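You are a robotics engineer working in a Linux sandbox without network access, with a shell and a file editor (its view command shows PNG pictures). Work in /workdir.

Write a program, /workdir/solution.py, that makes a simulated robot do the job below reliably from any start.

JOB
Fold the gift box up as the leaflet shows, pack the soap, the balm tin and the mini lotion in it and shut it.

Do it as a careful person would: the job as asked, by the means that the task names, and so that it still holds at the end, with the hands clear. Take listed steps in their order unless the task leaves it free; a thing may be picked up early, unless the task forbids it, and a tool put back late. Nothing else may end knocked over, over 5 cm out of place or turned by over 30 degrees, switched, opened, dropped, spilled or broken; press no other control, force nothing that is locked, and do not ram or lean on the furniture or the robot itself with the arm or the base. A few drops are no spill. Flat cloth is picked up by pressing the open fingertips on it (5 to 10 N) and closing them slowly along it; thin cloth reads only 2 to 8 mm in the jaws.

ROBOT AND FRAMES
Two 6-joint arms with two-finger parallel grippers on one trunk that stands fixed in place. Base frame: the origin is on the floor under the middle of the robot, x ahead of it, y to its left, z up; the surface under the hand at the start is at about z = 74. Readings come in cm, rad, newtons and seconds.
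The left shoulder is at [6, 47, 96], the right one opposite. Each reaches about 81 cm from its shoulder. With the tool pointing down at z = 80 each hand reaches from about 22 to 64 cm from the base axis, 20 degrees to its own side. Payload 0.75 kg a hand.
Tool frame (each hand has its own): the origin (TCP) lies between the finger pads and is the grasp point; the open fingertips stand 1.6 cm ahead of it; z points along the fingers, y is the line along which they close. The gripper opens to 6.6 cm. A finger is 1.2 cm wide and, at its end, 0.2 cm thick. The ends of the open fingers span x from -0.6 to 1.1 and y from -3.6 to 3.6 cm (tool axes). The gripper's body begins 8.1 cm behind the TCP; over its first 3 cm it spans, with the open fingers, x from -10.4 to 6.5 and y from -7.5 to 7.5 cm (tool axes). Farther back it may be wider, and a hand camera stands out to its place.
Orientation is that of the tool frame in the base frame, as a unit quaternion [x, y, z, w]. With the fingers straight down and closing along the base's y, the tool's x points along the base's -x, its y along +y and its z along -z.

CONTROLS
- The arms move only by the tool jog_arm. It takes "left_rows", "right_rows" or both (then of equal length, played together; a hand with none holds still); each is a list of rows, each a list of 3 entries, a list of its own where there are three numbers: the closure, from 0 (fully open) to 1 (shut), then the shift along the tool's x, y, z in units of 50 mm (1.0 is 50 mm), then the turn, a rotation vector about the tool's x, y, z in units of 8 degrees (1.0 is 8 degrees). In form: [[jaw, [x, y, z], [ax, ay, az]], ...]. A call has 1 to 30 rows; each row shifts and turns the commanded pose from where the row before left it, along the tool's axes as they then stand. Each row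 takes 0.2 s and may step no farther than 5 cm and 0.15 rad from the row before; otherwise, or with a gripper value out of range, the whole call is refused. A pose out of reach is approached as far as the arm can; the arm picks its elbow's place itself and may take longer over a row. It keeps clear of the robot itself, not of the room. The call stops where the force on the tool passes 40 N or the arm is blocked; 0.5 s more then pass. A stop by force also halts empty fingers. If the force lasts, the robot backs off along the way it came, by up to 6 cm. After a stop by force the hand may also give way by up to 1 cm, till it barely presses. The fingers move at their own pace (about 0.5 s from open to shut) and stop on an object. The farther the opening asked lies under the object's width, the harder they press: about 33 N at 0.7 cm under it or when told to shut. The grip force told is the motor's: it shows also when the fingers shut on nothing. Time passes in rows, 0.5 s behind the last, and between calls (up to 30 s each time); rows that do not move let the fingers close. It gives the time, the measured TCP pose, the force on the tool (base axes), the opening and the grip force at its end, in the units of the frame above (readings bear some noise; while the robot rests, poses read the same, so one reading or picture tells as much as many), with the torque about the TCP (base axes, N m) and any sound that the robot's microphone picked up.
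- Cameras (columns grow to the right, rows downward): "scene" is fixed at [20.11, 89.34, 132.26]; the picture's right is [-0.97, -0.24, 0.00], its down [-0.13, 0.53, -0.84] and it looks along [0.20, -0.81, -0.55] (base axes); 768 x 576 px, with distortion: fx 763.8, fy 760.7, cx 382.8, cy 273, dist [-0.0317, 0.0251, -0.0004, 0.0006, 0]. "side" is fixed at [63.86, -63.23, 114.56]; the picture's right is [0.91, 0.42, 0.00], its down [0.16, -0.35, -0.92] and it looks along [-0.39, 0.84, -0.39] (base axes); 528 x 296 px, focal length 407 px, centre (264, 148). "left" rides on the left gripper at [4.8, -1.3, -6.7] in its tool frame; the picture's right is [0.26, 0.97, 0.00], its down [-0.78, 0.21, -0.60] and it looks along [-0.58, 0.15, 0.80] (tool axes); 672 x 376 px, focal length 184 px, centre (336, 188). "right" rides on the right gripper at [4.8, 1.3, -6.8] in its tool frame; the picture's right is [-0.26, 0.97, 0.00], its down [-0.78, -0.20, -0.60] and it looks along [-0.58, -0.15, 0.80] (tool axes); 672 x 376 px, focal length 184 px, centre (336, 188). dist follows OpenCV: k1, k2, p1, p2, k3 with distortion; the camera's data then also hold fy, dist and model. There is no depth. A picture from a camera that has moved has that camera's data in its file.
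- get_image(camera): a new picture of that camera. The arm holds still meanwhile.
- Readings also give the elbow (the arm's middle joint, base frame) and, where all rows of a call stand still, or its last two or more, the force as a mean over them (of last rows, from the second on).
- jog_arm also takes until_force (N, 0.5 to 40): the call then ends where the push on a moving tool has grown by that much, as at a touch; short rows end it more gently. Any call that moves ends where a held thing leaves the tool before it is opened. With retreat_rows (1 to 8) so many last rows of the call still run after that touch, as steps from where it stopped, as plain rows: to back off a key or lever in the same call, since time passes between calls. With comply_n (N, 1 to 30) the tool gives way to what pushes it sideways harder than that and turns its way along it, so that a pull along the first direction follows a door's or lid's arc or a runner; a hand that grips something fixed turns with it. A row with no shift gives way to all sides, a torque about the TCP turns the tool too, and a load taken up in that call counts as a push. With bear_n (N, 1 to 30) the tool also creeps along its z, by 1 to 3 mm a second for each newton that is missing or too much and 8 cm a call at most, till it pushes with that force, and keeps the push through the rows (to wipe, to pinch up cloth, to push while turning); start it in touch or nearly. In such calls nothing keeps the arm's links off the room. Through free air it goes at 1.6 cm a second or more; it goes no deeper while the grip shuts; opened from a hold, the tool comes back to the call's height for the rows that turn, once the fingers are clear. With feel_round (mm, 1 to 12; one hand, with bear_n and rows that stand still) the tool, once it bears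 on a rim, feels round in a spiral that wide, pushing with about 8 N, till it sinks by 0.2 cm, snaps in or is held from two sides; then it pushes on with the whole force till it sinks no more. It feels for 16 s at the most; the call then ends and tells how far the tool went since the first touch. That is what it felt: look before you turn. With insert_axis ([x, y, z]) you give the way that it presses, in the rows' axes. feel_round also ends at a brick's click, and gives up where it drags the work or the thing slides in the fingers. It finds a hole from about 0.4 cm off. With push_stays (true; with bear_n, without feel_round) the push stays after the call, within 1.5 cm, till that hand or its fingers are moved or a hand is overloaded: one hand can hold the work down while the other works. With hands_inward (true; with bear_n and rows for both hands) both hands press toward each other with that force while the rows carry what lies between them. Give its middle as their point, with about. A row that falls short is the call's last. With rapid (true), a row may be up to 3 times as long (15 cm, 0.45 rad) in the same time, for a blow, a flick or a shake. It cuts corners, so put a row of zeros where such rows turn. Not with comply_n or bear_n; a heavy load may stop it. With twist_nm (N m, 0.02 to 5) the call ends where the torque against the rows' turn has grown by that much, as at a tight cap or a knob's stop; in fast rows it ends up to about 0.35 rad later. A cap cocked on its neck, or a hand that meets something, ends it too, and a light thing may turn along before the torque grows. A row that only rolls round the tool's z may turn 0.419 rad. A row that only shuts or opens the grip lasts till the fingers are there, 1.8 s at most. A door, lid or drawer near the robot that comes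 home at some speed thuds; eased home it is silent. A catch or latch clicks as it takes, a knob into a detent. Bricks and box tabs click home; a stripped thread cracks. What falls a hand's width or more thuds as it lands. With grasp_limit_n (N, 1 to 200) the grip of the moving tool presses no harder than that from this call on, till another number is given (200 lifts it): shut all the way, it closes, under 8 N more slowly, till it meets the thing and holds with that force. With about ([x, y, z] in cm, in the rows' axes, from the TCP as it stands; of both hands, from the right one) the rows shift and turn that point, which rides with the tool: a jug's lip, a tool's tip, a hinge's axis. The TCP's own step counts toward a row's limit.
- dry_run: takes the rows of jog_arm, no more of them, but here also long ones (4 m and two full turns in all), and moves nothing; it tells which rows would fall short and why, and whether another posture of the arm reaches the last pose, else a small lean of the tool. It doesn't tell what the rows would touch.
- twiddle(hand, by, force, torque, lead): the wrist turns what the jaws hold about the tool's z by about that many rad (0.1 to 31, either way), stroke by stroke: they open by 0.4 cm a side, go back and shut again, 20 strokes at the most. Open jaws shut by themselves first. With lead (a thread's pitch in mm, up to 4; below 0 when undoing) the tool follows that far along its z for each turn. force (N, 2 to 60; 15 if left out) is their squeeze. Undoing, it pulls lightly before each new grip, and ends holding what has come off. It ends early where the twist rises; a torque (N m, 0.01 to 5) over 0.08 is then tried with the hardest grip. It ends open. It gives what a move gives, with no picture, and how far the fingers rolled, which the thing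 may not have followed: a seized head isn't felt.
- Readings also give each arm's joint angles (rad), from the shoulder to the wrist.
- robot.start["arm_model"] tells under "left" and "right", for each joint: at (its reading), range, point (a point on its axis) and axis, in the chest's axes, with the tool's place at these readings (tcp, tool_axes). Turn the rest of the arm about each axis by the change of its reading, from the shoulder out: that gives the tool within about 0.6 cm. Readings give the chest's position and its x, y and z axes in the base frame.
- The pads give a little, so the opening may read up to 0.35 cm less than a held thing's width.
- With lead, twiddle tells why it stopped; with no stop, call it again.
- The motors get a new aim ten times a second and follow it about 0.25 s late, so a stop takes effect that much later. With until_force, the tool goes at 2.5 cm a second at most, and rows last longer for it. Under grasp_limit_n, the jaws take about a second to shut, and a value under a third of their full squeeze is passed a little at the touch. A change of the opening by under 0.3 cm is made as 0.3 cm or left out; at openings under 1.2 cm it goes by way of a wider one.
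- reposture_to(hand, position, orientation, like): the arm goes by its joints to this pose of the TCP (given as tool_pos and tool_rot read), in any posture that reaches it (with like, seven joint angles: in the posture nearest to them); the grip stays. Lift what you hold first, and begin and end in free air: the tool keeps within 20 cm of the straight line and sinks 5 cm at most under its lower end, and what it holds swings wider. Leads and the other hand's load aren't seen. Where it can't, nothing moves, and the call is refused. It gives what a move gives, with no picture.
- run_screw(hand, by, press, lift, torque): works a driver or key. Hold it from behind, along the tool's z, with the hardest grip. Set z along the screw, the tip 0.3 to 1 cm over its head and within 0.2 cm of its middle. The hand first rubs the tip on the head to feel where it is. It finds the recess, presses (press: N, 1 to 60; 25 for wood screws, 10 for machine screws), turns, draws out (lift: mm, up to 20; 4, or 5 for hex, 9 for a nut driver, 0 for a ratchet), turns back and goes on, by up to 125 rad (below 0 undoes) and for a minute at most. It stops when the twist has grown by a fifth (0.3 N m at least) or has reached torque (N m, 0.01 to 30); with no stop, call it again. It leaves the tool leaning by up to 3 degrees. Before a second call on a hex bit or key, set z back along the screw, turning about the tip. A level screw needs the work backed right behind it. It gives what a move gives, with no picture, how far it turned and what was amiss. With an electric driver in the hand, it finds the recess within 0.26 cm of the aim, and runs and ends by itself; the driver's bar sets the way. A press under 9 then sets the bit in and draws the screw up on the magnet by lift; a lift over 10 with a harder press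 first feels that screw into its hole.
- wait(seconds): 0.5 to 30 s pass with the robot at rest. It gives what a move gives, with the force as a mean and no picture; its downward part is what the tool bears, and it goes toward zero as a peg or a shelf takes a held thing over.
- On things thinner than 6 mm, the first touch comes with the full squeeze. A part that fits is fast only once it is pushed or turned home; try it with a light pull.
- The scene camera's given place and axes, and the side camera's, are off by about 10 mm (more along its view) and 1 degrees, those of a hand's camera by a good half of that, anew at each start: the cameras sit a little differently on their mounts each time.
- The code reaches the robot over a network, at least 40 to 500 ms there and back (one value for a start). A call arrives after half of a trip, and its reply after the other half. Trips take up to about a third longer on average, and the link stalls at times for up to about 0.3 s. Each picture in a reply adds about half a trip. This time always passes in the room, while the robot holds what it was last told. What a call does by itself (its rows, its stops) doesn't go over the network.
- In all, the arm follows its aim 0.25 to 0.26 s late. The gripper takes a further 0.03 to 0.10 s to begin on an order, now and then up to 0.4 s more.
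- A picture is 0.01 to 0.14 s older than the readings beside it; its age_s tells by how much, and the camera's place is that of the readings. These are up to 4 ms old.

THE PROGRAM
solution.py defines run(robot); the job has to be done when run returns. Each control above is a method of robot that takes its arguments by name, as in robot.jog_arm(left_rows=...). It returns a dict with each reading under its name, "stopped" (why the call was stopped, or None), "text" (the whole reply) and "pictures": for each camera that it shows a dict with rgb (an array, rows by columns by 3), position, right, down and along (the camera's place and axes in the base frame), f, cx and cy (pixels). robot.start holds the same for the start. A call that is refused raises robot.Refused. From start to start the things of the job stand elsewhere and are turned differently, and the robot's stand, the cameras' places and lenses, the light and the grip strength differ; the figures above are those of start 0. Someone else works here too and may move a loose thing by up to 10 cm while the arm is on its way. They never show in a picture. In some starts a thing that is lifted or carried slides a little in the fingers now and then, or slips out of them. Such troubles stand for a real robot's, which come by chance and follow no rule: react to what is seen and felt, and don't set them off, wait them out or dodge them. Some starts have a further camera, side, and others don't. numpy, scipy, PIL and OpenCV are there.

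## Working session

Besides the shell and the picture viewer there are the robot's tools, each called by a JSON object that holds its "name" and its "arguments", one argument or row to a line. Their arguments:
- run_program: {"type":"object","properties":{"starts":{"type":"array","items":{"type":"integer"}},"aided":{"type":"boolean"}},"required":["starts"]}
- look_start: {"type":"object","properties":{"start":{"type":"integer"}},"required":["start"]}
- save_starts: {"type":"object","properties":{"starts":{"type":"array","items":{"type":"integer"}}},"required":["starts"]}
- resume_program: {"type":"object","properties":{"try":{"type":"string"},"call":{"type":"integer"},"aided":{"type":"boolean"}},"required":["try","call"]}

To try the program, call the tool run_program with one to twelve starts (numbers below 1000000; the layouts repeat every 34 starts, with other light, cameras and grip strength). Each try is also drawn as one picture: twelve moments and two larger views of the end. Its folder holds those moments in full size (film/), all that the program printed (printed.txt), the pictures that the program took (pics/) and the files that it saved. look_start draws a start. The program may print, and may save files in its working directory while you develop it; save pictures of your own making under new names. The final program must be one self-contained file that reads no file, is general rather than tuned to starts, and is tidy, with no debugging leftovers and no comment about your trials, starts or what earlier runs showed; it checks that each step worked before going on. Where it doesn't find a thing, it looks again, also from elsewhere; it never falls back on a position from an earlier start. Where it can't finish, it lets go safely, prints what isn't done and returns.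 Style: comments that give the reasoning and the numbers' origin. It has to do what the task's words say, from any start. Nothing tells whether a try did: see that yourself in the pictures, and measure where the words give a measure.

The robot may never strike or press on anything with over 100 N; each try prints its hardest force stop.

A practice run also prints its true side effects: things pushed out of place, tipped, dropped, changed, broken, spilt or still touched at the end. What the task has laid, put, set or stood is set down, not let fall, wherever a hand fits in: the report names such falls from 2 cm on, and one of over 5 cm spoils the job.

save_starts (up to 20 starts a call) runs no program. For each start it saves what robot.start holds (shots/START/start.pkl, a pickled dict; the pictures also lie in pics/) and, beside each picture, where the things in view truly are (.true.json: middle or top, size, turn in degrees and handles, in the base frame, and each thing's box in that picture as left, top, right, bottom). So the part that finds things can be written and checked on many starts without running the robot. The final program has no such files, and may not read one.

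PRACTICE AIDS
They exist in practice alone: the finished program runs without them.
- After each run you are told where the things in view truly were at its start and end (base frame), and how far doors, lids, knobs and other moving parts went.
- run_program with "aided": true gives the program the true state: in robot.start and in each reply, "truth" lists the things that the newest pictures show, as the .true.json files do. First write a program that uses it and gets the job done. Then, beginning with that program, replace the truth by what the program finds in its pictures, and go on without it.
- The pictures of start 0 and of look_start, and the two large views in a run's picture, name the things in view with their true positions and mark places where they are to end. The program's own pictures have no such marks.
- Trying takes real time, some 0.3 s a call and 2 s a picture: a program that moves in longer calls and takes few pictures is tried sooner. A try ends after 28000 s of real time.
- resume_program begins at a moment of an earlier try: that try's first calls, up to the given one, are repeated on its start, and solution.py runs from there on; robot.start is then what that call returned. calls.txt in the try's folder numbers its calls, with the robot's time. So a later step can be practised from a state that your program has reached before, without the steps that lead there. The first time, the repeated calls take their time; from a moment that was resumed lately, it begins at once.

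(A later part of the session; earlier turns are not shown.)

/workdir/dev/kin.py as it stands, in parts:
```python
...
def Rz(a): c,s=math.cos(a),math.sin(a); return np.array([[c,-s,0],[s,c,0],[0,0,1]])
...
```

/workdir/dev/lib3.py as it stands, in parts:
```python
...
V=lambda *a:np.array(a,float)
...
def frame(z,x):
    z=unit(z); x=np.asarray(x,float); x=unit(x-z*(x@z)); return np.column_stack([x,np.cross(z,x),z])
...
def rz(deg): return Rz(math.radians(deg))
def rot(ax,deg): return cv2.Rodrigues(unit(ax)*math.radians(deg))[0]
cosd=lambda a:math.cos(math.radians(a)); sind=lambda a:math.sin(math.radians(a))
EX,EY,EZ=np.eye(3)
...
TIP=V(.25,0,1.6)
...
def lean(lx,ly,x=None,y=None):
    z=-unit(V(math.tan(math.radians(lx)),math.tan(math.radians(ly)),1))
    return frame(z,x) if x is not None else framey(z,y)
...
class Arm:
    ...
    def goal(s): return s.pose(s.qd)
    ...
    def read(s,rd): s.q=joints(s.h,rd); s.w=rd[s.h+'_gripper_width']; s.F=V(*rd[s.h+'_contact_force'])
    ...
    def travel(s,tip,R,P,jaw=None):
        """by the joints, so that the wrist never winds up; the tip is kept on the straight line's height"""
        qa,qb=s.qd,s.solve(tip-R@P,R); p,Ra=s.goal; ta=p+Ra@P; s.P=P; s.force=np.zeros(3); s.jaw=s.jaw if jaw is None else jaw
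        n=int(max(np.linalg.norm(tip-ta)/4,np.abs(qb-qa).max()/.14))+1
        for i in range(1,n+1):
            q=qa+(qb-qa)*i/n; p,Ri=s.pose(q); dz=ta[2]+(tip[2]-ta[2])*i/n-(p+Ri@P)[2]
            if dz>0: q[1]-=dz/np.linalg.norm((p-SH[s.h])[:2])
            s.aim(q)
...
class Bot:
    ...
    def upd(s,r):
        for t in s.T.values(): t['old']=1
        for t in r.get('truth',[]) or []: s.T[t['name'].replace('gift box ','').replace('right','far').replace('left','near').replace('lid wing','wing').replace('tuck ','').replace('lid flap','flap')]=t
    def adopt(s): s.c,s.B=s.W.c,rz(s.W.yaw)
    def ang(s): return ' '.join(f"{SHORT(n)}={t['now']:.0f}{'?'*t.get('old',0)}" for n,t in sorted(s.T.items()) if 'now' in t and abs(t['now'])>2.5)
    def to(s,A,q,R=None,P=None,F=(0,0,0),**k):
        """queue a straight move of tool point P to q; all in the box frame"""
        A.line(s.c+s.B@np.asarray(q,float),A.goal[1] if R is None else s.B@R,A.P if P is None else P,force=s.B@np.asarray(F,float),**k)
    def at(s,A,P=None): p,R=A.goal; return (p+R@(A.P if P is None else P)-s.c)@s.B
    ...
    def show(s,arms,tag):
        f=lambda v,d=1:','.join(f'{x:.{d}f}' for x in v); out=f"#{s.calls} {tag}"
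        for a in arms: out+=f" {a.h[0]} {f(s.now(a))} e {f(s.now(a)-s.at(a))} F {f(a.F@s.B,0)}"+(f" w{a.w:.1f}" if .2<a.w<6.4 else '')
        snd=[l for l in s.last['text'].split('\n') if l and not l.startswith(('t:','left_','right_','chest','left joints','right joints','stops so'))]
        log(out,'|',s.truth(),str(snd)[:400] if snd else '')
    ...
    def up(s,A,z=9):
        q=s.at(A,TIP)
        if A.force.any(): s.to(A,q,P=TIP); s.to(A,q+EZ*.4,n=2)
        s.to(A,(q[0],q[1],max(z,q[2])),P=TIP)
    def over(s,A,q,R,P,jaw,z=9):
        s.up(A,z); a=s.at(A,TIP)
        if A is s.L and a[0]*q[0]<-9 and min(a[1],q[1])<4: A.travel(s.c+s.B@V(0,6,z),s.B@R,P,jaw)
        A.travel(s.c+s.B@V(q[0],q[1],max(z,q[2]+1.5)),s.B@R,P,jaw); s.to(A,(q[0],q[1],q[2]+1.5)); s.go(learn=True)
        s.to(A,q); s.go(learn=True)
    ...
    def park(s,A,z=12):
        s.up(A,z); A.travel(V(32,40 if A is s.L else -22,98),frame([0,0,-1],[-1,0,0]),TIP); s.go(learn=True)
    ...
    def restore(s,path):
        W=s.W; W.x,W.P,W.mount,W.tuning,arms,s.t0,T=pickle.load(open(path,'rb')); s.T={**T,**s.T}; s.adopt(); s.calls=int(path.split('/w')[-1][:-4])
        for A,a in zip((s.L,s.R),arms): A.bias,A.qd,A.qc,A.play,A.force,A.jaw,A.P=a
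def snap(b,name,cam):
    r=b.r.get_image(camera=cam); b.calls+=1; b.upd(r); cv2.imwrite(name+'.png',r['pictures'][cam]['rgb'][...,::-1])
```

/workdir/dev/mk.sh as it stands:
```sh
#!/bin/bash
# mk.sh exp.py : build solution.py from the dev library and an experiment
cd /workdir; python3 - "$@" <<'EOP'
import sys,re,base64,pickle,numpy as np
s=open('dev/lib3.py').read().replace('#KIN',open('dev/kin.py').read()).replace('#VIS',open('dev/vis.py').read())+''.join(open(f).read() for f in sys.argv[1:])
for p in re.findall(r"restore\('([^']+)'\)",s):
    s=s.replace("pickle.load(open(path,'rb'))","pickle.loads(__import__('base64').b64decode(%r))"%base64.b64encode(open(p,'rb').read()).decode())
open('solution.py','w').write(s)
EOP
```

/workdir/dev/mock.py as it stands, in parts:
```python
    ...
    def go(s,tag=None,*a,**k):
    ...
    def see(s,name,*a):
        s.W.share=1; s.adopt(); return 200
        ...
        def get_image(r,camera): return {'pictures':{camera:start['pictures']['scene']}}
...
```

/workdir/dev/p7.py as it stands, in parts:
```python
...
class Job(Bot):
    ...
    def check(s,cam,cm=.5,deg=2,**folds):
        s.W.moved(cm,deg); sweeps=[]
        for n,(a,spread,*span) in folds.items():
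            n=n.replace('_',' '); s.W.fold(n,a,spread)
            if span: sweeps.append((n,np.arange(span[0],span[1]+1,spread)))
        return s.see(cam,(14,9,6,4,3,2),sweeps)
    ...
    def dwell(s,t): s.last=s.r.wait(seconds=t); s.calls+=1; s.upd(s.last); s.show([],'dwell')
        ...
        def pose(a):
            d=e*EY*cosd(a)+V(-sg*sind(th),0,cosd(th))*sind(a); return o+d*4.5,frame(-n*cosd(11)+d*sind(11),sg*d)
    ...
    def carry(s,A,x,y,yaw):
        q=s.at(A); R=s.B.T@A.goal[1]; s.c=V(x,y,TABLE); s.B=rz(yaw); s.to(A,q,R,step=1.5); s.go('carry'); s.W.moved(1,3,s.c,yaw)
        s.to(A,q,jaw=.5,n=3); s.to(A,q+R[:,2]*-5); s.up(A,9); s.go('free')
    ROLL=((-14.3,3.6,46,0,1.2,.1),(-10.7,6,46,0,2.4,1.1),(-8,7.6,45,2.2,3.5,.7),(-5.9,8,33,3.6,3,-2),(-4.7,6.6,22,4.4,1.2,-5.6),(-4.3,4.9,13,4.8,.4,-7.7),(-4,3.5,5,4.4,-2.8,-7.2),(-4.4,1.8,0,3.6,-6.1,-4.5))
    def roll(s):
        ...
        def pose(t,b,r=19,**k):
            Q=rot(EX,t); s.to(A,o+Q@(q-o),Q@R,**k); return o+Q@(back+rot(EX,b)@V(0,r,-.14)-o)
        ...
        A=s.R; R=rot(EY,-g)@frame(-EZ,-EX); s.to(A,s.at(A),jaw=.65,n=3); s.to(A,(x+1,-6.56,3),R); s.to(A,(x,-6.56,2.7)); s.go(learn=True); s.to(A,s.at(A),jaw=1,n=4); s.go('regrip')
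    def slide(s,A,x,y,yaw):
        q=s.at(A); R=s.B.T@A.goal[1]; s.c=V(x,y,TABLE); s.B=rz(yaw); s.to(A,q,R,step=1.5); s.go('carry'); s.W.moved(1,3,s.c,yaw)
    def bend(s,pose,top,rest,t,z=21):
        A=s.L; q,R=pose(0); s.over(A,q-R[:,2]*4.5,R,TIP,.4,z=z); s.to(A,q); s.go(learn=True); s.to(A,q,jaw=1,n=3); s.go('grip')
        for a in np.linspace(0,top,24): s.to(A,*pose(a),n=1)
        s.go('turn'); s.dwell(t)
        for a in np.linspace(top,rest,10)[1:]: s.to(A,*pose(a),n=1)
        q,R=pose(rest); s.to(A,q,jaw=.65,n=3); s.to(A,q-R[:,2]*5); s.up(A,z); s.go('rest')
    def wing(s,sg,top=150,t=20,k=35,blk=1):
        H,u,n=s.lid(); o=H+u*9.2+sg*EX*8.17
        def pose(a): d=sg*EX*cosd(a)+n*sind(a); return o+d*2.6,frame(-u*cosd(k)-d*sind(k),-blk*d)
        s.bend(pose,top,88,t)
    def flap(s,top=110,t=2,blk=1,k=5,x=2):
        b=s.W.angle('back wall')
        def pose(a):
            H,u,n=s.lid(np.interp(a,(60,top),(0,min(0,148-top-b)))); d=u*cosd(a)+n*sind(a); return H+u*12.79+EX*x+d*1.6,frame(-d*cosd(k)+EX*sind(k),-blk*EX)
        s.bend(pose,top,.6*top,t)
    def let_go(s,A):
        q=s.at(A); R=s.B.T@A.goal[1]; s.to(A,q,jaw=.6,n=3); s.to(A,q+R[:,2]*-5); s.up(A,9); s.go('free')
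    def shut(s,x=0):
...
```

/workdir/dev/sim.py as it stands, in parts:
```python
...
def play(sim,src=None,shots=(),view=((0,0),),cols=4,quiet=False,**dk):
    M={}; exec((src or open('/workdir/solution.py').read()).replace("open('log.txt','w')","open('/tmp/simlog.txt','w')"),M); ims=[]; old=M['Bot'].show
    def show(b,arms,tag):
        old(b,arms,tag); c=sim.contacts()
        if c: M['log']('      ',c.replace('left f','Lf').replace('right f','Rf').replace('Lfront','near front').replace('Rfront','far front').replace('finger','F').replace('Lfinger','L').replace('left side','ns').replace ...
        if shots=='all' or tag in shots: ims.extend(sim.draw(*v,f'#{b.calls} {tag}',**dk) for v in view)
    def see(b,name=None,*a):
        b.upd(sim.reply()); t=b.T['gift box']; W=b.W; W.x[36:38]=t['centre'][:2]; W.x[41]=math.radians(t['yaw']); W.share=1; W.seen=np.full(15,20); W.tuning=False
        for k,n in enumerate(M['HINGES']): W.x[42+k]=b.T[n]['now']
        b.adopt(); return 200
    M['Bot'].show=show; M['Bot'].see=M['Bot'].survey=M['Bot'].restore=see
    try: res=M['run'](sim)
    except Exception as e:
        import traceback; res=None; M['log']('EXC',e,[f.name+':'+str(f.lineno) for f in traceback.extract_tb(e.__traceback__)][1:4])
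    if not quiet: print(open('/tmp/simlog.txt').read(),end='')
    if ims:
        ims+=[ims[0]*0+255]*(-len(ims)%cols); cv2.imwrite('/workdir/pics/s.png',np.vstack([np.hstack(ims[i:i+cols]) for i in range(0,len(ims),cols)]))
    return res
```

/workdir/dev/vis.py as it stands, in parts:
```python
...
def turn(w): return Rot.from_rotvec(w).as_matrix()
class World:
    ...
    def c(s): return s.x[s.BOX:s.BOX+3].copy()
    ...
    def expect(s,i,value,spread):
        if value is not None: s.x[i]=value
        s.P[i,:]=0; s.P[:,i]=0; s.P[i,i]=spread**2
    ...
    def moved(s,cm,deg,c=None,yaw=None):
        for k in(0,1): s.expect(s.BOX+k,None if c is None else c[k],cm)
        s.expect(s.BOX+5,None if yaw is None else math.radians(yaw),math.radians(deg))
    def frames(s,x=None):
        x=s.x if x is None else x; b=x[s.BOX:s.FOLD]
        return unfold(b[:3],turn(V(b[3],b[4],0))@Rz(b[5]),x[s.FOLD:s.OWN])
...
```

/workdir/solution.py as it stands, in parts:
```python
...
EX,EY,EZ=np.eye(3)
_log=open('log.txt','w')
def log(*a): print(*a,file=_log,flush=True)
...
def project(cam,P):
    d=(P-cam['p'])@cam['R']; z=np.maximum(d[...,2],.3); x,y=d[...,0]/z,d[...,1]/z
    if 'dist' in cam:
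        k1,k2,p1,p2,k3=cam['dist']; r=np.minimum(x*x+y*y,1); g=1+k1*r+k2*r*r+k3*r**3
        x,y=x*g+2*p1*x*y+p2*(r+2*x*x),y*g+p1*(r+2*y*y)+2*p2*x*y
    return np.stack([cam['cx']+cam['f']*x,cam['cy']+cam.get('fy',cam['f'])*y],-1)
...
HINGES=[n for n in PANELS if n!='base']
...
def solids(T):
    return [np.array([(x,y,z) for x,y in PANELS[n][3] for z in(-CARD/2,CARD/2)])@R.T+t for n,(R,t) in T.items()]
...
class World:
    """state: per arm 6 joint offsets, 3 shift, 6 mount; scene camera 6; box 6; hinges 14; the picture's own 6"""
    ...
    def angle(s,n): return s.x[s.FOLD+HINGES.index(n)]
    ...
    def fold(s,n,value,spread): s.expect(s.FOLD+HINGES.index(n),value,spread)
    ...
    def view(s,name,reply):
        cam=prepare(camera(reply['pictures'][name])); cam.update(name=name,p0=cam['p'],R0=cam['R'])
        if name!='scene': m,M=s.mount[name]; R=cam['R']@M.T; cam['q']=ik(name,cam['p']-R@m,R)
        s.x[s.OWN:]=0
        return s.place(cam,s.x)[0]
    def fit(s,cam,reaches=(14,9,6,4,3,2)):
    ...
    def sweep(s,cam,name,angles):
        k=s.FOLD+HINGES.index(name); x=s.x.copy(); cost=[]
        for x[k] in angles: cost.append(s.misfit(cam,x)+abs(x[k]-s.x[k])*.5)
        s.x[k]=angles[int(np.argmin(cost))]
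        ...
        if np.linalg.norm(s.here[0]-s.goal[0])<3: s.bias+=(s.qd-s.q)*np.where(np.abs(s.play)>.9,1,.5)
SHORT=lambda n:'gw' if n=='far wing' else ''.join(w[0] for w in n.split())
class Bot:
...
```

```bash
cd /workdir; python3 - <<'E'
import re
p='dev/vis.py'; s=open(p).read()
s=s.replace("""    def frames(s,x=None):""","""    def tilted(s,c,yaw,tilt):
        s.moved(1,3,c,yaw); s.expect(s.BOX+2,c[2],.02+tilt*.01)
        for k,e in enumerate((cosd(yaw),sind(yaw))): s.expect(s.BOX+3+k,math.radians(tilt)*e,.001+tilt*.0015)
    @property
    def B(s): b=s.x[s.BOX:s.FOLD]; return turn(V(b[3],b[4],0))@Rz(b[5])
    def frames(s,x=None):""")
open(p,'w').write(s)
p='dev/lib3.py'; s=open(p).read()
s=s.replace("s.c,s.B=s.W.c,rz(s.W.yaw)","s.c,s.B=s.W.c,s.W.B")
open(p,'w').write(s)
p='dev/p7.py'; s=open(p).read()
s=s.replace("""    def slide(s,A,x,y,yaw):
        q=s.at(A); R=s.B.T@A.goal[1]; s.c=V(x,y,TABLE); s.B=rz(yaw); s.to(A,q,R,step=1.5); s.go('carry'); s.W.moved(1,3,s.c,yaw)
""","""    def slide(s,A,x,y,yaw,tilt=0):
        q=s.at(A); R=s.B.T@A.goal[1]; o=V(0,-7.03,0); s.B=rz(yaw)@rot(EX,tilt); s.c=V(x,y,TABLE)+rz(yaw)@o-s.B@o; s.to(A,q,R,step=1.5); s.go('carry'); s.W.tilted(s.c,yaw,tilt)
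""")
s=s.replace("def wing(s,sg,top=150,t=20,k=35,blk=1)","def wing(s,sg,top=150,t=20,k=33,blk=1)")
open(p,'w').write(s)
E
cat > dev/e27.py <<'E'
def run(robot):
    b=Job(robot); L,R=b.L,b.R; b.restore('runs/041_start33/w210.pkl')
    b.slide(R,43,13,14,16); b.check('left',1,3,back_wall=(40,5),lid=(0,1))
    b.wing(-1); b.slide(R,41,14,5); b.check('left',1,3,back_wall=(45,4),lid=(0,1),near_wing=(88,8)); b.flap(); b.check('left',back_wall=(40,6),lid=(0,1),flap=(62,8))
    b.let_go(R); b.check('left',back_wall=(40,6),lid=(0,1)); b.shut(); b.park(L); b.park(R); b.dwell(3); b.dwell(20); snap(b,'end','scene'); b.show([],'end')
E
dev/mk.sh dev/p7.py dev/e27.py; python3 dev/mock.py 33 -v; rm -f w*.pkl
```

```text
33 210 carry {'rq4': 2.4}
33 211 None {'lq4': 3.4}
33 212 None {'lq4': 3.2}
33 213 None {'lq4': 2.4}
33 214 grip {'lq4': 2.4}
33 215 turn {'lq4': 2.4}
33 218 carry {'rq4': 3.5}
33 223 turn {'lq4': 2.8, 'gg': 2.4} 23/24 [-4. -5. 21.]
33 225 rest {'lq4': 3.1, 'gg': 3.5} 0/15 [-5. -5. 22.]
33 230 None {'rq4': 3.3}
33 231 None {'rq4': 3.2}
33 232 hold {'rq4': 3.2}
33 233 over {'rq4': 3.2}
33 234 clear {'rq4': 3.2}
33 235 lower {'lq4': 3.9, 'rq4': 3.4}
33 236 front {'rq4': 3.4}
33 237 tuck {'lq4': 3.9, 'rq4': 3.3}
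33 238 in {'lq4': 3.6, 'rq4': 3.3}
33 239 free {'lq4': 3.6, 'rq4': 3.3}
33 240 None {'rq4': 3.5}
33 241 shut {'lq4': 3.7, 'rq4': 3.3}
33 243 off {'lq4': 3.9, 'rq4': 3.3}
33 245 None {'rq4': 3.8}
```

{"name": "resume_program", "arguments": {
  "try": "runs/041_start33",
  "call": 210,
  "aided": true
}}

```text
start 33: the program ran to its end; ended at 590 s after 43 calls; force stops 0; side effects: none; picture: runs/042_start33/film.png
truly, at the start (base frame, cm): gift box middle [36.6, 10.9, 74.1], turned -13.0 degrees; soap middle [41.5, -20.7, 75.9], turned 107.0 degrees; gift box inside top [36.7, 11.1, 74.3], turned -13.0 degrees; balm tin middle [50.0, -18.1, 75.8], turned 91.0 degrees; mini lotion middle [58.8, -17.5, 75.9], turned -174.0 degrees; gift box front wall middle [34.5, 1.8, 74.1], turned to -0.0 degrees (shut 90.0, open 0.0); gift box left side middle [25.9, 13.5, 74.1], turned to 0.0 degrees (shut 90.0, open 0.0); gift box wall top middle [33.8, -0.8, 74.1], turned to -0.0 degrees (shut 90.0, open 0.0); gift box back wall middle [38.8, 20.0, 74.1], turned to -0.0 degrees (shut 90.0, open 0.0); gift box left front ear middle [23.7, 4.2, 74.1], turned to -0.0 degrees (shut 90.0, open 0.0); gift box inner wall middle [33.2, -3.5, 74.1], turned to 0.0 degrees (shut 90.0, open 0.0); gift box left back ear middle [28.0, 22.5, 74.1], turned to 0.0 degrees (shut 90.0, open 0.0); gift box right side middle [47.4, 8.4, 74.1], turned to 0.0 degrees (shut 90.0, open 0.0); gift box right front ear middle [45.2, -0.9, 74.1], turned to -0.0 degrees (shut 90.0, open 0.0); gift box right back ear middle [49.5, 17.4, 74.1], turned to 0.0 degrees (shut 90.0, open 0.0); gift box lid middle [40.8, 28.5, 74.1], turned to -0.0 degrees (shut 90.0, open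 0.0)
truly, at the end (base frame, cm): gift box middle [40.6, 7.7, 74.1], turned 7.0 degrees; soap middle [41.5, -20.7, 75.9], turned 107.0 degrees; gift box inside top [40.6, 7.8, 74.3], turned 7.0 degrees; balm tin middle [50.0, -18.1, 75.8], turned 91.0 degrees; mini lotion middle [58.8, -17.5, 75.9], turned -174.0 degrees; gift box lid flap middle [37.9, 31.6, 81.9], turned to -44.0 degrees (shut 90.0, open 0.0); gift box left lid wing middle [30.6, 22.5, 81.7], turned to 88.3 degrees (shut 90.0, open 0.0); gift box lid middle [38.7, 24.0, 79.9], turned to -16.2 degrees (shut 90.0, open 0.0); gift box right lid wing middle [47.1, 24.4, 81.7], turned to 86.1 degrees (shut 90.0, open 0.0); parts board middle [50.2, -19.1, 74.4], turned 101.0 degrees; gift box left front ear middle [35.6, 0.5, 76.6], turned to 89.6 degrees (shut 90.0, open 0.0); gift box wall top middle [41.4, 1.1, 79.0], turned to 86.8 degrees (shut 90.0, open 0.0); gift box front wall middle [41.4, 0.8, 76.6], turned to 89.4 degrees (shut 90.0, open 0.0); gift box inner wall middle [41.3, 1.5, 76.6], turned to 92.4 degrees (shut 90.0, open 0.0); gift box back wall middle [39.6, 16.4, 75.7], turned to 40.7 degrees (shut 90.0, open 0.0); gift box left back ear middle [33.9, 13.7, 76.6], turned to 86.1 degrees (shut 90.0, open 0.0)
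truly, parts that move: gift box front wall turns from 90 (shut) to 0 (open) degrees: -0 at the start, -0 to 91.2 on the way, 89.4 at the end; gift box left side turns from 90 (shut) to 0 (open) degrees: 0 at the start, 0 to 90.1 on the way, 89.1 at the end; gift box wall top turns from 90 (shut) to 0 (open) degrees: -0 at the start, -0 to 97.6 on the way, 86.8 at the end; gift box back wall turns from 90 (shut) to 0 (open) degrees: -0 at the start, -1.1 to 74.9 on the way, 40.7 at the end; gift box left front ear turns from 90 (shut) to 0 (open) degrees: -0 at the start, -0 to 102.6 on the way, 89.6 at the end; gift box inner wall turns from 90 (shut) to 0 (open) degrees: 0 at the start, 0 to 112.6 on the way, 92.4 at the end; gift box left back ear turns from 90 (shut) to 0 (open) degrees: 0 at the start, 0 to 90 on the way, 86.1 at the end; gift box right side turns from 90 (shut) to 0 (open) degrees: 0 at the start, 0 to 90.1 on the way, 89.1 at the end
```

```bash
cd /workdir; dev/lg
```

```text
#211 carry r -4.0,-6.9,3.2 e 0.7,0.1,0.5 F 4,2,-1 w0.8 | 0.7,-0.2,-1.0 T15 bw=39? fbe=87? gw=86 f=-7 nbe=86 
#212 see left n122 0.86 bw=39 gw=92 | 0.1,-0.2,-0.1 T15 bw=39? fbe=87? gw=86 f=-7 iw=100 nbe=86 wt=81
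#216 grip l -10.7,17.8,8.9 e 0.1,-0.1,0.1 F -0,3,-0 | -0.3,-0.1,-0.1 T15 bw=39? fbe=87? gw=86? f=-7 nbe=86 
#217 turn l -6.3,17.6,9.3 e -0.3,0.5,-0.5 F -2,-1,2 w0.2 | -0.4,-0.1,-0.1 T15 bw=33 fbe=87? fs=89? gw=86? f=-22 l=4 nbe=86 nw=147 
#218 dwell | -0.5,-0.1,0.9 T15 bw=33 fbe=87? fs=89? gw=86? f=-22 l=4 nbe=86 nw=148 
#219 rest l -7.3,18.7,20.7 e 1.0,0.8,-0.3 F -1,2,-2 w2.3 | -0.4,-0.0,-0.1 T16 bw=36 fbe=87? gw=86? f=-10 l=4? nbe=86 nw=88 
#220 carry r -4.6,-6.8,3.4 e 0.6,0.1,0.7 F -2,-4,3 w0.8 | -0.3,-0.1,0.0 T2 bw=36 fbe=86 gw=86? f=-10? l=4? nbe=86 nw=88 
#221 see left n175 0.83 bw=41 gw=92 nw=89 | -0.2,0.2,-1.8 T2 bw=36 fbe=86 gw=86? f=-10? iw=100 l=4? nbe=86 nw=88 wt=80
#225 grip l 1.5,20.5,12.4 e -0.5,-1.0,-0.2 F 2,2,3 | 0.0,-0.3,-1.8 bw=36? fbe=86? fs=89? gw=86 f=-81 l=-3 nw=88 
#226 turn l 1.8,20.8,12.5 e -0.2,1.4,0.7 F -1,17,14 | 0.4,-0.8,-2.8 bw=36? fbe=86? fs=89? gw=86 f=-61 nbe=86 nw=88 
#227 dwell | 0.4,-0.8,-2.8 bw=36? fbe=86? fs=89? gw=86 f=-60 l=-3 nbe=86 nw=88 
#228 rest l -0.2,16.9,20.2 e -1.7,-1.6,-0.8 F 1,1,-2 w2.3 | 0.0,-0.2,-0.8 bw=36? fbe=86? fs=89? gw=86 f=-54 nbe=86 nw=88 
#229 see left n99 0.96 bw=44 gw=92 nw=89 f=41 | -0.1,-0.1,-0.1 bw=36? fbe=86? fs=89? gw=86 f=-54 iw=100 nbe=86 nw=88 wt=80
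#230 free r -8.0,-6.3,9.1 e 0.0,0.1,0.1 F 0,2,-2 w2.6 | -0.1,0.3,-1.1 bw=36? fbe=86? fs=89? gw=86 f=-54 nbe=86 nw=88 
#231 see left n120 0.95 bw=42 gw=92 nw=89 f=37 | -0.1,-0.1,-0.2 bw=36? fbe=86? fs=89? gw=86 f=-54 iw=99 nbe=86 nw=88 wt=80
#234 behind l 0.0,20.7,9.4 e 0.0,0.2,0.0 F 1,0,1 | 0.2,-3.8,-0.2 T3 bw=36? fbe=86? fs=89? gw=86 f=-54 nbe=86 nw=88 
#237 hold r -0.4,-7.2,3.2 e -0.4,-0.7,-1.8 F -1,-2,17 | 0.2,-3.8,-0.2 bw=36? fbe=86 gw=86? f=-54 iw=96 nbe=86 nw=88? wt=83 
#238 over l 1.4,3.8,8.1 e 1.4,0.9,-0.1 F 2,8,6 r -0.9,-7.5,2.1 e -0.9,-0.9,-2.9 F -2,-3,14 | 0.5,-6.2,-3.2 bw=75 fbe=86? fs=89? gw=86 f=-80 iw=92 l=-39 nbe=86? nw=88 wt=87 
#239 clear r -0.2,-9.8,6.7 e -0.2,0.2,-0.3 F 3,4,-2 | 0.6,-10.5,-1.2 bw=50 fbe=86? ffe=90? fs=89? gw=86 f=-56 iw=92 l=-18 nbe=86 nw=88 wt=87 
#240 lower l -0.5,2.4,6.7 e -0.5,0.0,-0.6 F -2,2,2 r -0.3,-10.7,10.6 e -0.3,0.3,-0.4 F 4,3,-2 | 0.7,-11.0,-0.2 bw=48 ffe=90? fs=89? gw=86 f=-55 iw=92 l=-18 nbe=86 nfe=90? nw=88 wt=87 
#241 front r 0.0,-7.5,11.2 e 0.0,-0.0,0.1 F -4,-2,0 | 0.7,-11.0,-0.2 bw=47 ffe=90? gw=86 f=-55 fw=89? iw=92 l=-18 nbe=86 nfe=90? nw=88 wt=87 
#242 tuck l -0.3,1.9,6.9 e -0.3,-0.5,-0.4 F -1,2,-2 r -0.9,-4.1,7.9 e -0.9,0.9,0.2 F -4,-4,2 | 0.8,-11.4,-0.2 bw=47 ffe=90? gw=86 f=-54 fw=89? iw=92 l=-16 nbe=86 nfe=90? nw=88 wt=87 
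#243 in l -0.1,1.5,6.5 e -0.1,-0.6,0.2 F -3,3,1 r -1.2,-4.1,7.3 e -1.2,1.3,0.7 F 1,-0,2 | 0.9,-11.9,-0.2 bw=47 ffe=90? gw=86 f=-53 fw=89? iw=92 l=-16 nbe=86 nfe=90? nw=88 wt=87 
#244 free l 0.0,1.6,6.3 e 0.0,-0.4,-0.0 F -1,2,1 r -0.1,-3.5,9.0 e -0.1,-0.1,0.0 F -4,-3,1 | 0.9,-11.9,-0.2 bw=46 ffe=90? gw=86 f=-53 fw=89? iw=92 l=-16 nbe=86 nfe=90? nw=88 wt=87 
#246 shut l 0.3,2.8,8.4 e 0.3,-0.2,0.5 F 3,-2,-3 r -0.9,-5.3,2.3 e -0.9,-1.0,-2.8 F -2,-1,0 | 0.8,-10.9,-1.2 bw=48 fbe=86 ffe=90? gw=86 f=-47 fw=89? iw=92 l=-14 nbe=86 nfe=90? nw=88 wt=87 
#247 dwell | 0.8,-10.8,-1.2 bw=48 fbe=86 ffe=90? gw=86 f=-47 fw=89? iw=92 l=-14 nbe=86 nfe=90? nw=88 wt=87 
#248 off l 0.2,5.7,14.4 e 0.2,-0.0,0.4 F 0,-0,-3 r -0.1,-3.9,11.8 e 0.0,0.0,-0.2 F 0,1,-2 | 0.4,-7.6,-1.2 T14 bw=50 fbe=86 ffe=90? gw=86 f=-47 fw=89? iw=92 l=-14 nbe=86 nfe=90? nw=88 wt=87 
#251 dwell | -0.2,-6.3,1.8 bw=41 fbe=86? ffe=90? fs=89? gw=86 f=-44 iw=92 l=-16 nbe=86 ns=89? nw=88 wt=87 
#252 dwell | -0.2,-6.3,1.8 bw=41 fbe=86? ffe=90? fs=89? gw=86 f=-44 iw=92 l=-16 nbe=86 ns=89? nw=88 wt=87 
#253 end | -0.2,-6.3,1.8 bw=41 fbe=86? ffe=90? fs=89? gw=86 f=-44 iw=92 l=-16 nbe=86 ns=89? nw=88 wt=87 
```

View /workdir/runs/042_start33/film.png

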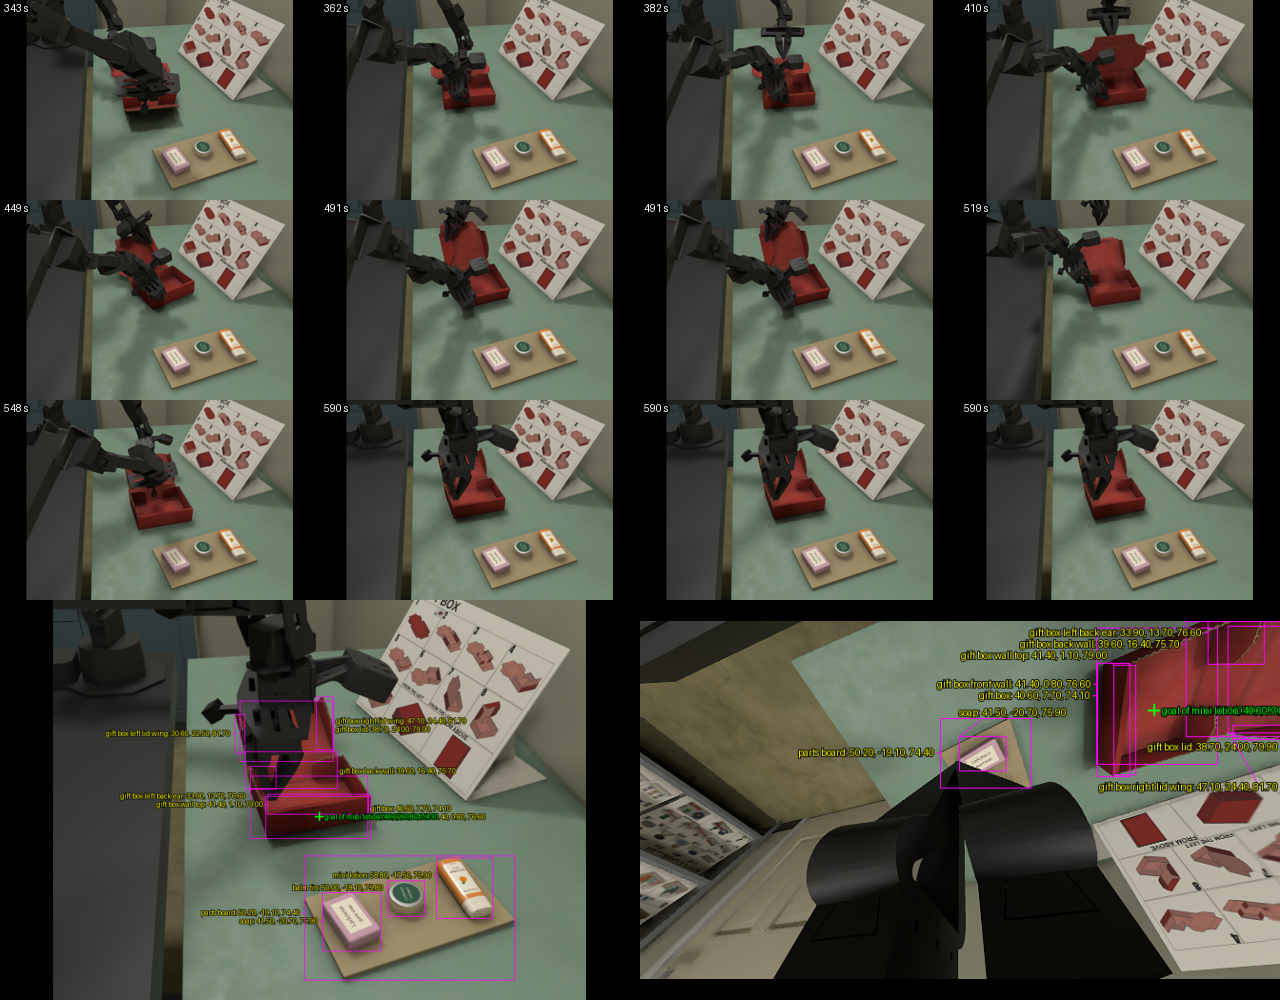

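```bash
cd /workdir
cat > dev/e28.py <<'E'
def run(robot):
    b=Job(robot); L,R=b.L,b.R; b.restore('runs/042_start33/w221.pkl'); shots=[]
    def shot(cam):
        r=robot.get_image(camera=cam); b.calls+=1; b.upd(r); shots.append((cam,r,{k:dict(v) for k,v in b.T.items()})); b.show([],cam)
    b.up(L,24)
    for q,Rm in(((-14,16,15),lean(0,0,x=-EX)),((-14,22,12),lean(-10,10,x=rz(150)@EX)),((-4,14,24),lean(0,15,x=-EX)),((0,26,20),lean(0,15,x=EY)),((10,24,20),lean(0,15,x=rz(30)@EX)),((0,6,22),lean(0,25,x=-EY))):
        b.up(L,20); L.travel(b.c+b.B@V(q[0],q[1],max(20,q[2])),b.B@Rm,TIP,0); b.to(L,q); b.go(learn=True); shot('left'); 
    b.up(L,24); L.travel(V(32,40,98),frame([0,0,-1],[-1,0,0]),TIP); b.go(); shot('scene'); shot('right')
    pickle.dump(shots,open('shots.pkl','wb'))
E
dev/mk.sh dev/p7.py dev/e28.py; python3 dev/mock.py 33 ; rm -f w*.pkl shots.pkl
```

```text
(no output)
```

{"name": "resume_program", "arguments": {
  "try": "runs/042_start33",
  "call": 221,
  "aided": true
}}

```text
start 33: the program ran to its end; ended at 525 s after 16 calls; force stops 0; side effects: gift front is still touched; gift inner is still touched; picture: runs/043_start33/film.png
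truly, at the start (base frame, cm): gift box middle [36.6, 10.9, 74.1], turned -13.0 degrees; soap middle [41.5, -20.7, 75.9], turned 107.0 degrees; gift box inside top [36.7, 11.1, 74.3], turned -13.0 degrees; balm tin middle [50.0, -18.1, 75.8], turned 91.0 degrees; mini lotion middle [58.8, -17.5, 75.9], turned -174.0 degrees; gift box front wall middle [34.5, 1.8, 74.1], turned to -0.0 degrees (shut 90.0, open 0.0); gift box left side middle [25.9, 13.5, 74.1], turned to 0.0 degrees (shut 90.0, open 0.0); gift box wall top middle [33.8, -0.8, 74.1], turned to -0.0 degrees (shut 90.0, open 0.0); gift box back wall middle [38.8, 20.0, 74.1], turned to -0.0 degrees (shut 90.0, open 0.0); gift box left front ear middle [23.7, 4.2, 74.1], turned to -0.0 degrees (shut 90.0, open 0.0); gift box inner wall middle [33.2, -3.5, 74.1], turned to 0.0 degrees (shut 90.0, open 0.0); gift box left back ear middle [28.0, 22.5, 74.1], turned to 0.0 degrees (shut 90.0, open 0.0); gift box right side middle [47.4, 8.4, 74.1], turned to 0.0 degrees (shut 90.0, open 0.0); gift box right front ear middle [45.2, -0.9, 74.1], turned to -0.0 degrees (shut 90.0, open 0.0); gift box right back ear middle [49.5, 17.4, 74.1], turned to 0.0 degrees (shut 90.0, open 0.0); gift box lid middle [40.8, 28.5, 74.1], turned to -0.0 degrees (shut 90.0, open 0.0)
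truly, at the end (base frame, cm): gift box middle [40.4, 14.0, 74.4], turned 5.0 degrees; soap middle [41.5, -20.7, 75.9], turned 107.0 degrees; gift box inside top [40.4, 14.2, 74.6], turned 5.0 degrees; balm tin middle [50.0, -18.1, 75.8], turned 91.0 degrees; mini lotion middle [58.8, -17.5, 75.9], turned -174.0 degrees; gift box left front ear middle [35.2, 6.9, 76.9], turned to 89.6 degrees (shut 90.0, open 0.0); gift box wall top middle [41.0, 7.4, 79.2], turned to 80.5 degrees (shut 90.0, open 0.0); gift box inner wall middle [41.0, 7.7, 76.8], turned to 99.9 degrees (shut 90.0, open 0.0); gift box front wall middle [41.0, 7.1, 76.7], turned to 89.6 degrees (shut 90.0, open 0.0); gift box left side middle [31.7, 13.2, 77.0], turned to 88.8 degrees (shut 90.0, open 0.0); gift box left back ear middle [33.8, 20.2, 77.1], turned to 86.2 degrees (shut 90.0, open 0.0); gift box right side middle [49.1, 14.8, 76.7], turned to 88.8 degrees (shut 90.0, open 0.0); gift box lid flap middle [38.5, 36.7, 86.0], turned to -9.8 degrees (shut 90.0, open 0.0); gift box back wall middle [39.6, 22.8, 76.0], turned to 36.1 degrees (shut 90.0, open 0.0); gift box right back ear middle [45.8, 21.2, 76.9], turned to 86.5 degrees (shut 90.0, open 0.0); gift box left lid wing middle [31.0, 28.3, 83.0], turned to 88.3 degrees (shut 90.0, open 0.0)
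truly, parts that move: gift box front wall turns from 90 (shut) to 0 (open) degrees: -0 at the start, -0 to 89.6 on the way, 89.6 at the end; gift box left side turns from 90 (shut) to 0 (open) degrees: 0 at the start, 0 to 88.9 on the way, 88.8 at the end; gift box wall top turns from 90 (shut) to 0 (open) degrees: -0 at the start, -0 to 80.6 on the way, 80.5 at the end; gift box back wall turns from 90 (shut) to 0 (open) degrees: -0 at the start, -0 to 38.8 on the way, 36.1 at the end; gift box left front ear turns from 90 (shut) to 0 (open) degrees: -0 at the start, -0 to 89.6 on the way, 89.6 at the end; gift box inner wall turns from 90 (shut) to 0 (open) degrees: 0 at the start, 0 to 100 on the way, 99.9 at the end; gift box left back ear turns from 90 (shut) to 0 (open) degrees: 0 at the start, 0 to 86.2 on the way, 86.2 at the end; gift box right side turns from 90 (shut) to 0 (open) degrees: 0 at the start, 0 to 88.8 on the way, 88.8 at the end
```

```bash
cd /workdir; cat > /tmp/v1.py <<'E'
import sys; src=open('/workdir/solution.py').read().replace("open('log.txt','w')","open('/tmp/l.txt','w')"); exec(src)
shots=pickle.load(open('/workdir/runs/043_start33/shots.pkl','rb')); st=pickle.load(open('/workdir/shots/33/start.pkl','rb'))
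def world():
    W=World(st); W.x,W.P,W.mount,W.tuning,*_=pickle.load(open('/workdir/runs/042_start33/w221.pkl','rb')); return W
def draw(W,cam):
    im=cam['rgb'].copy()
    for P in solids(W.frames()):
        if ((P-cam['p'])@cam['R'][:,2]).min()>1: cv2.polylines(im,[(project(cam,P[1::2])*4).astype(np.int32)],True,(0,255,255),1,cv2.LINE_AA,2)
    return im
ims=[]
for name,r,T in shots:
    W=world(); W.tilted(W.c,W.yaw,0); W.expect(W.BOX+2,74,.2); W.expect(W.BOX+3,0,.03); W.expect(W.BOX+4,0,.03)
    for n,a,sp in(('back wall',45,8),('lid',0,5),('flap',0,8),('near wing',88,8),('far wing',88,8)): W.fold(n,a,sp)
    cam=W.view(name,r); W.sweep(cam,'back wall',np.arange(20,70,4)); n=W.fit(cam)
    sd=np.sqrt(np.diag(W.P)); F=W.frames(); tip=F['flap'][0]@V(0,26.4,0)+F['flap'][1]
    print(name,n,round(W.share,2),W.c,np.degrees(W.x[W.BOX+3:W.FOLD]),[f'{SHORT(h)}={W.angle(h):.0f}~{sd[W.FOLD+HINGES.index(h)]:.1f}' for h in('back wall','lid','flap','near wing','far wing')],tip)
    ims.append(cv2.resize(draw(W,W.cam),(672,376)))
print({k:(v.get('now'),v['centre']) for k,v in T.items() if k in('lid','flap','back wall','gift box')},T['gift box'])
cv2.imwrite('/workdir/pics/s.png',np.vstack([np.hstack(ims[i:i+2]) for i in range(0,8,2)])[...,::-1])
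E
python3 /tmp/v1.py
```

```text
left 133 0.99 [40.51 13.94 74.37] [0.53 2.34 5.41] ['bw=37~1.6', 'l=-1~1.6', 'f=-9~1.8', 'nw=88~7.7', 'gw=90~3.4'] [38.83 36.54 86.04]
left 111 0.95 [40.58 13.97 74.22] [0.75 2.13 5.  ] ['bw=36~1.5', 'l=0~1.5', 'f=-9~1.3', 'nw=83~2.4', 'gw=91~3.9'] [39.02 36.54 85.96]
left 211 0.85 [40.8  14.08 74.17] [0.41 2.2  4.57] ['bw=36~1.5', 'l=-2~1.8', 'f=-5~5.2', 'nw=89~7.7', 'gw=88~1.6'] [39.4  36.97 85.47]
left 227 0.97 [40.55 14.08 74.12] [0.99 1.25 5.29] ['bw=35~2.1', 'l=1~2.2', 'f=-8~1.5', 'nw=92~1.9', 'gw=87~1.6'] [38.71 36.57 85.97]
left 176 0.95 [40.47 14.1  74.02] [-0.05  1.72  5.87] ['bw=36~1.8', 'l=1~2.0', 'f=-5~2.8', 'nw=87~2.8', 'gw=88~8.0'] [38.51 36.59 85.75]
left 209 0.98 [40.63 14.16 74.19] [0.53 1.15 5.31] ['bw=38~2.1', 'l=-2~2.8', 'f=-6~3.3', 'nw=90~0.9', 'gw=90~7.0'] [38.76 36.67 85.96]
scene 235 0.94 [40.62 13.78 74.34] [0.34 1.05 5.41] ['bw=36~2.2', 'l=1~2.6', 'f=-9~2.6', 'nw=83~1.3', 'gw=89~0.7'] [38.69 36.31 86.04]
right 92 0.98 [40.55 14.18 74.23] [1.46 1.34 5.15] ['bw=34~2.2', 'l=1~2.3', 'f=0~8.0', 'nw=88~8.0', 'gw=85~2.5'] [38.77 36.68 86.15]
{'gift box': (None, [40.4, 14.0, 74.4]), 'back wall': (36.1, [39.6, 22.8, 76.0]), 'lid': (-0.0, [39.1, 29.8, 81.3]), 'flap': (-9.8, [38.5, 36.7, 86.0])} {'name': 'gift box', 'centre': [40.4, 14.0, 74.4], 'size': [17.3, 13.8, 0.3], 'yaw': 5.0, 'tilt': 1, 'foot_top_z': [74.0, 74.8]}
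```

View /workdir/pics/s.png

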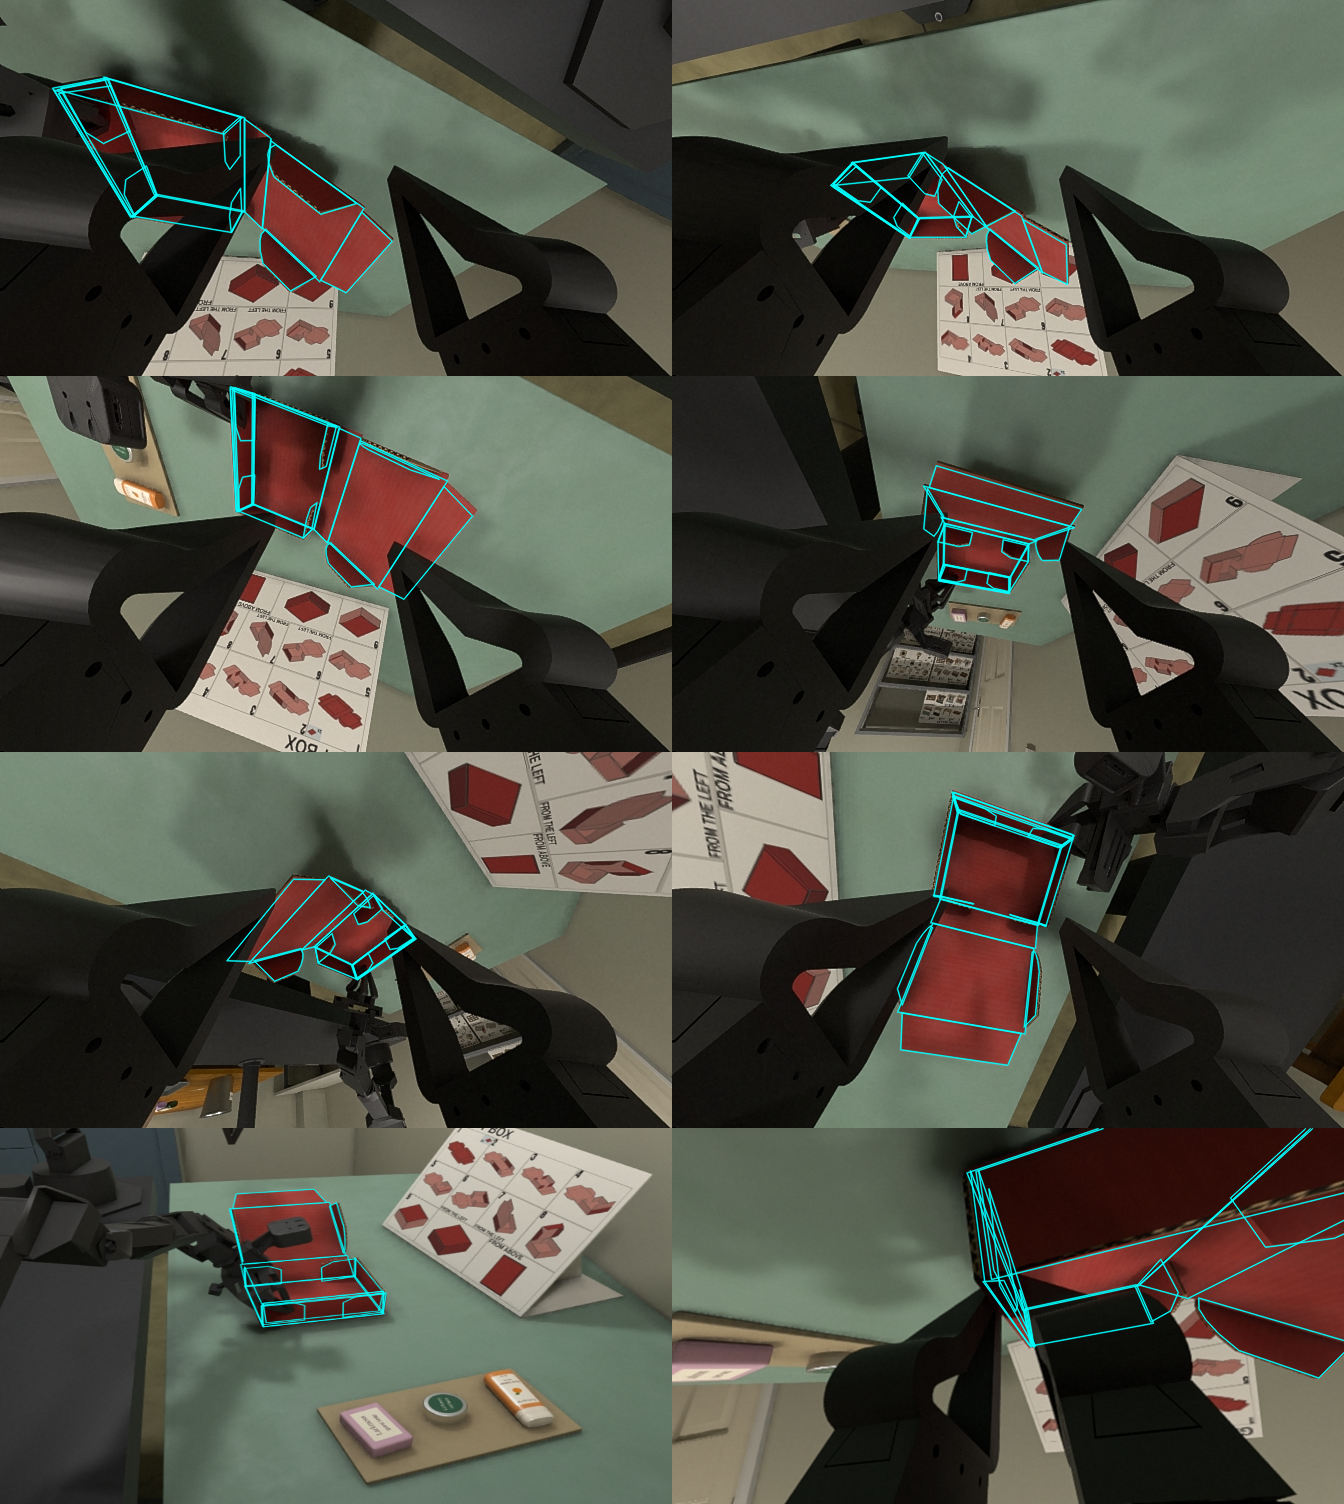

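```bash
cd /workdir; python3 - <<'E'
p='dev/vis.py'; s=open(p).read()
s=s.replace("""    def tilted(s,c,yaw,tilt):
        s.moved(1,3,c,yaw); s.expect(s.BOX+2,c[2],.02+tilt*.01)
        for k,e in enumerate((cosd(yaw),sind(yaw))): s.expect(s.BOX+3+k,math.radians(tilt)*e,.001+tilt*.0015)
""","""    def tilted(s,c,yaw,tilt,held=True):
        s.moved(1,3,c,yaw); s.expect(s.BOX+2,c[2],.25 if held else .02)
        for k,e in enumerate((cosd(yaw),sind(yaw))): s.expect(s.BOX+3+k,math.radians(tilt)*e,.03 if held else .001)
""")
open(p,'w').write(s)
p='dev/p7.py'; s=open(p).read()
s=s.replace("""    def bend(s,pose,top,rest,t,z=21):
        A=s.L; q,R=pose(0); s.over(A,q-R[:,2]*4.5,R,TIP,.4,z=z); s.to(A,q); s.go(learn=True); s.to(A,q,jaw=1,n=3); s.go('grip')
        for a in np.linspace(0,top,24): s.to(A,*pose(a),n=1)
""","""    def look_lid(s,**folds):
        A=s.L; s.up(A,22); A.travel(s.c+rz(s.W.yaw)@V(0,12,25),rz(s.W.yaw)@lean(0,22,x=-EY),TIP,0); s.go()
        s.check('left',1,3,**{**dict(back_wall=(42,6,18,70),lid=(0,5)),**folds}); s.see('scene',(9,6,4,3,2))
    def bend(s,pose,top,rest,t,z=21,a0=0):
        A=s.L; q,R=pose(a0); s.over(A,q-R[:,2]*4.5,R,TIP,.2,z=z); s.to(A,q); s.go(learn=True); s.to(A,q,jaw=1,n=4); s.go('grip')
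        for a in np.linspace(a0,top,24): s.to(A,*pose(a),n=1)
""")
s=s.replace("s.bend(pose,top,.6*top,t)","s.bend(pose,top,.6*top,t,a0=s.W.angle('flap'))")
s=s.replace("s.up(A,9); s.go('free')\n    def shut","s.up(A,9); s.go('free'); s.W.tilted(V(*s.c[:2],TABLE),s.W.yaw,0,False); s.adopt()\n    def shut")
open(p,'w').write(s)
E
cat > dev/e27.py <<'E'
def run(robot):
    b=Job(robot); L,R=b.L,b.R; b.restore('runs/042_start33/w221.pkl'); b.W.tilted(b.c,b.W.yaw,0)
    b.look_lid(flap=(-5,8)); b.flap(); b.let_go(R); b.look_lid(flap=(62,8))
    b.shut(); b.park(L); b.park(R); b.dwell(3); b.dwell(20); snap(b,'end','scene'); b.show([],'end')
E
dev/mk.sh dev/p7.py dev/e27.py; python3 dev/mock.py 33 ; rm -f w*.pkl
```

```text
(no output)
```

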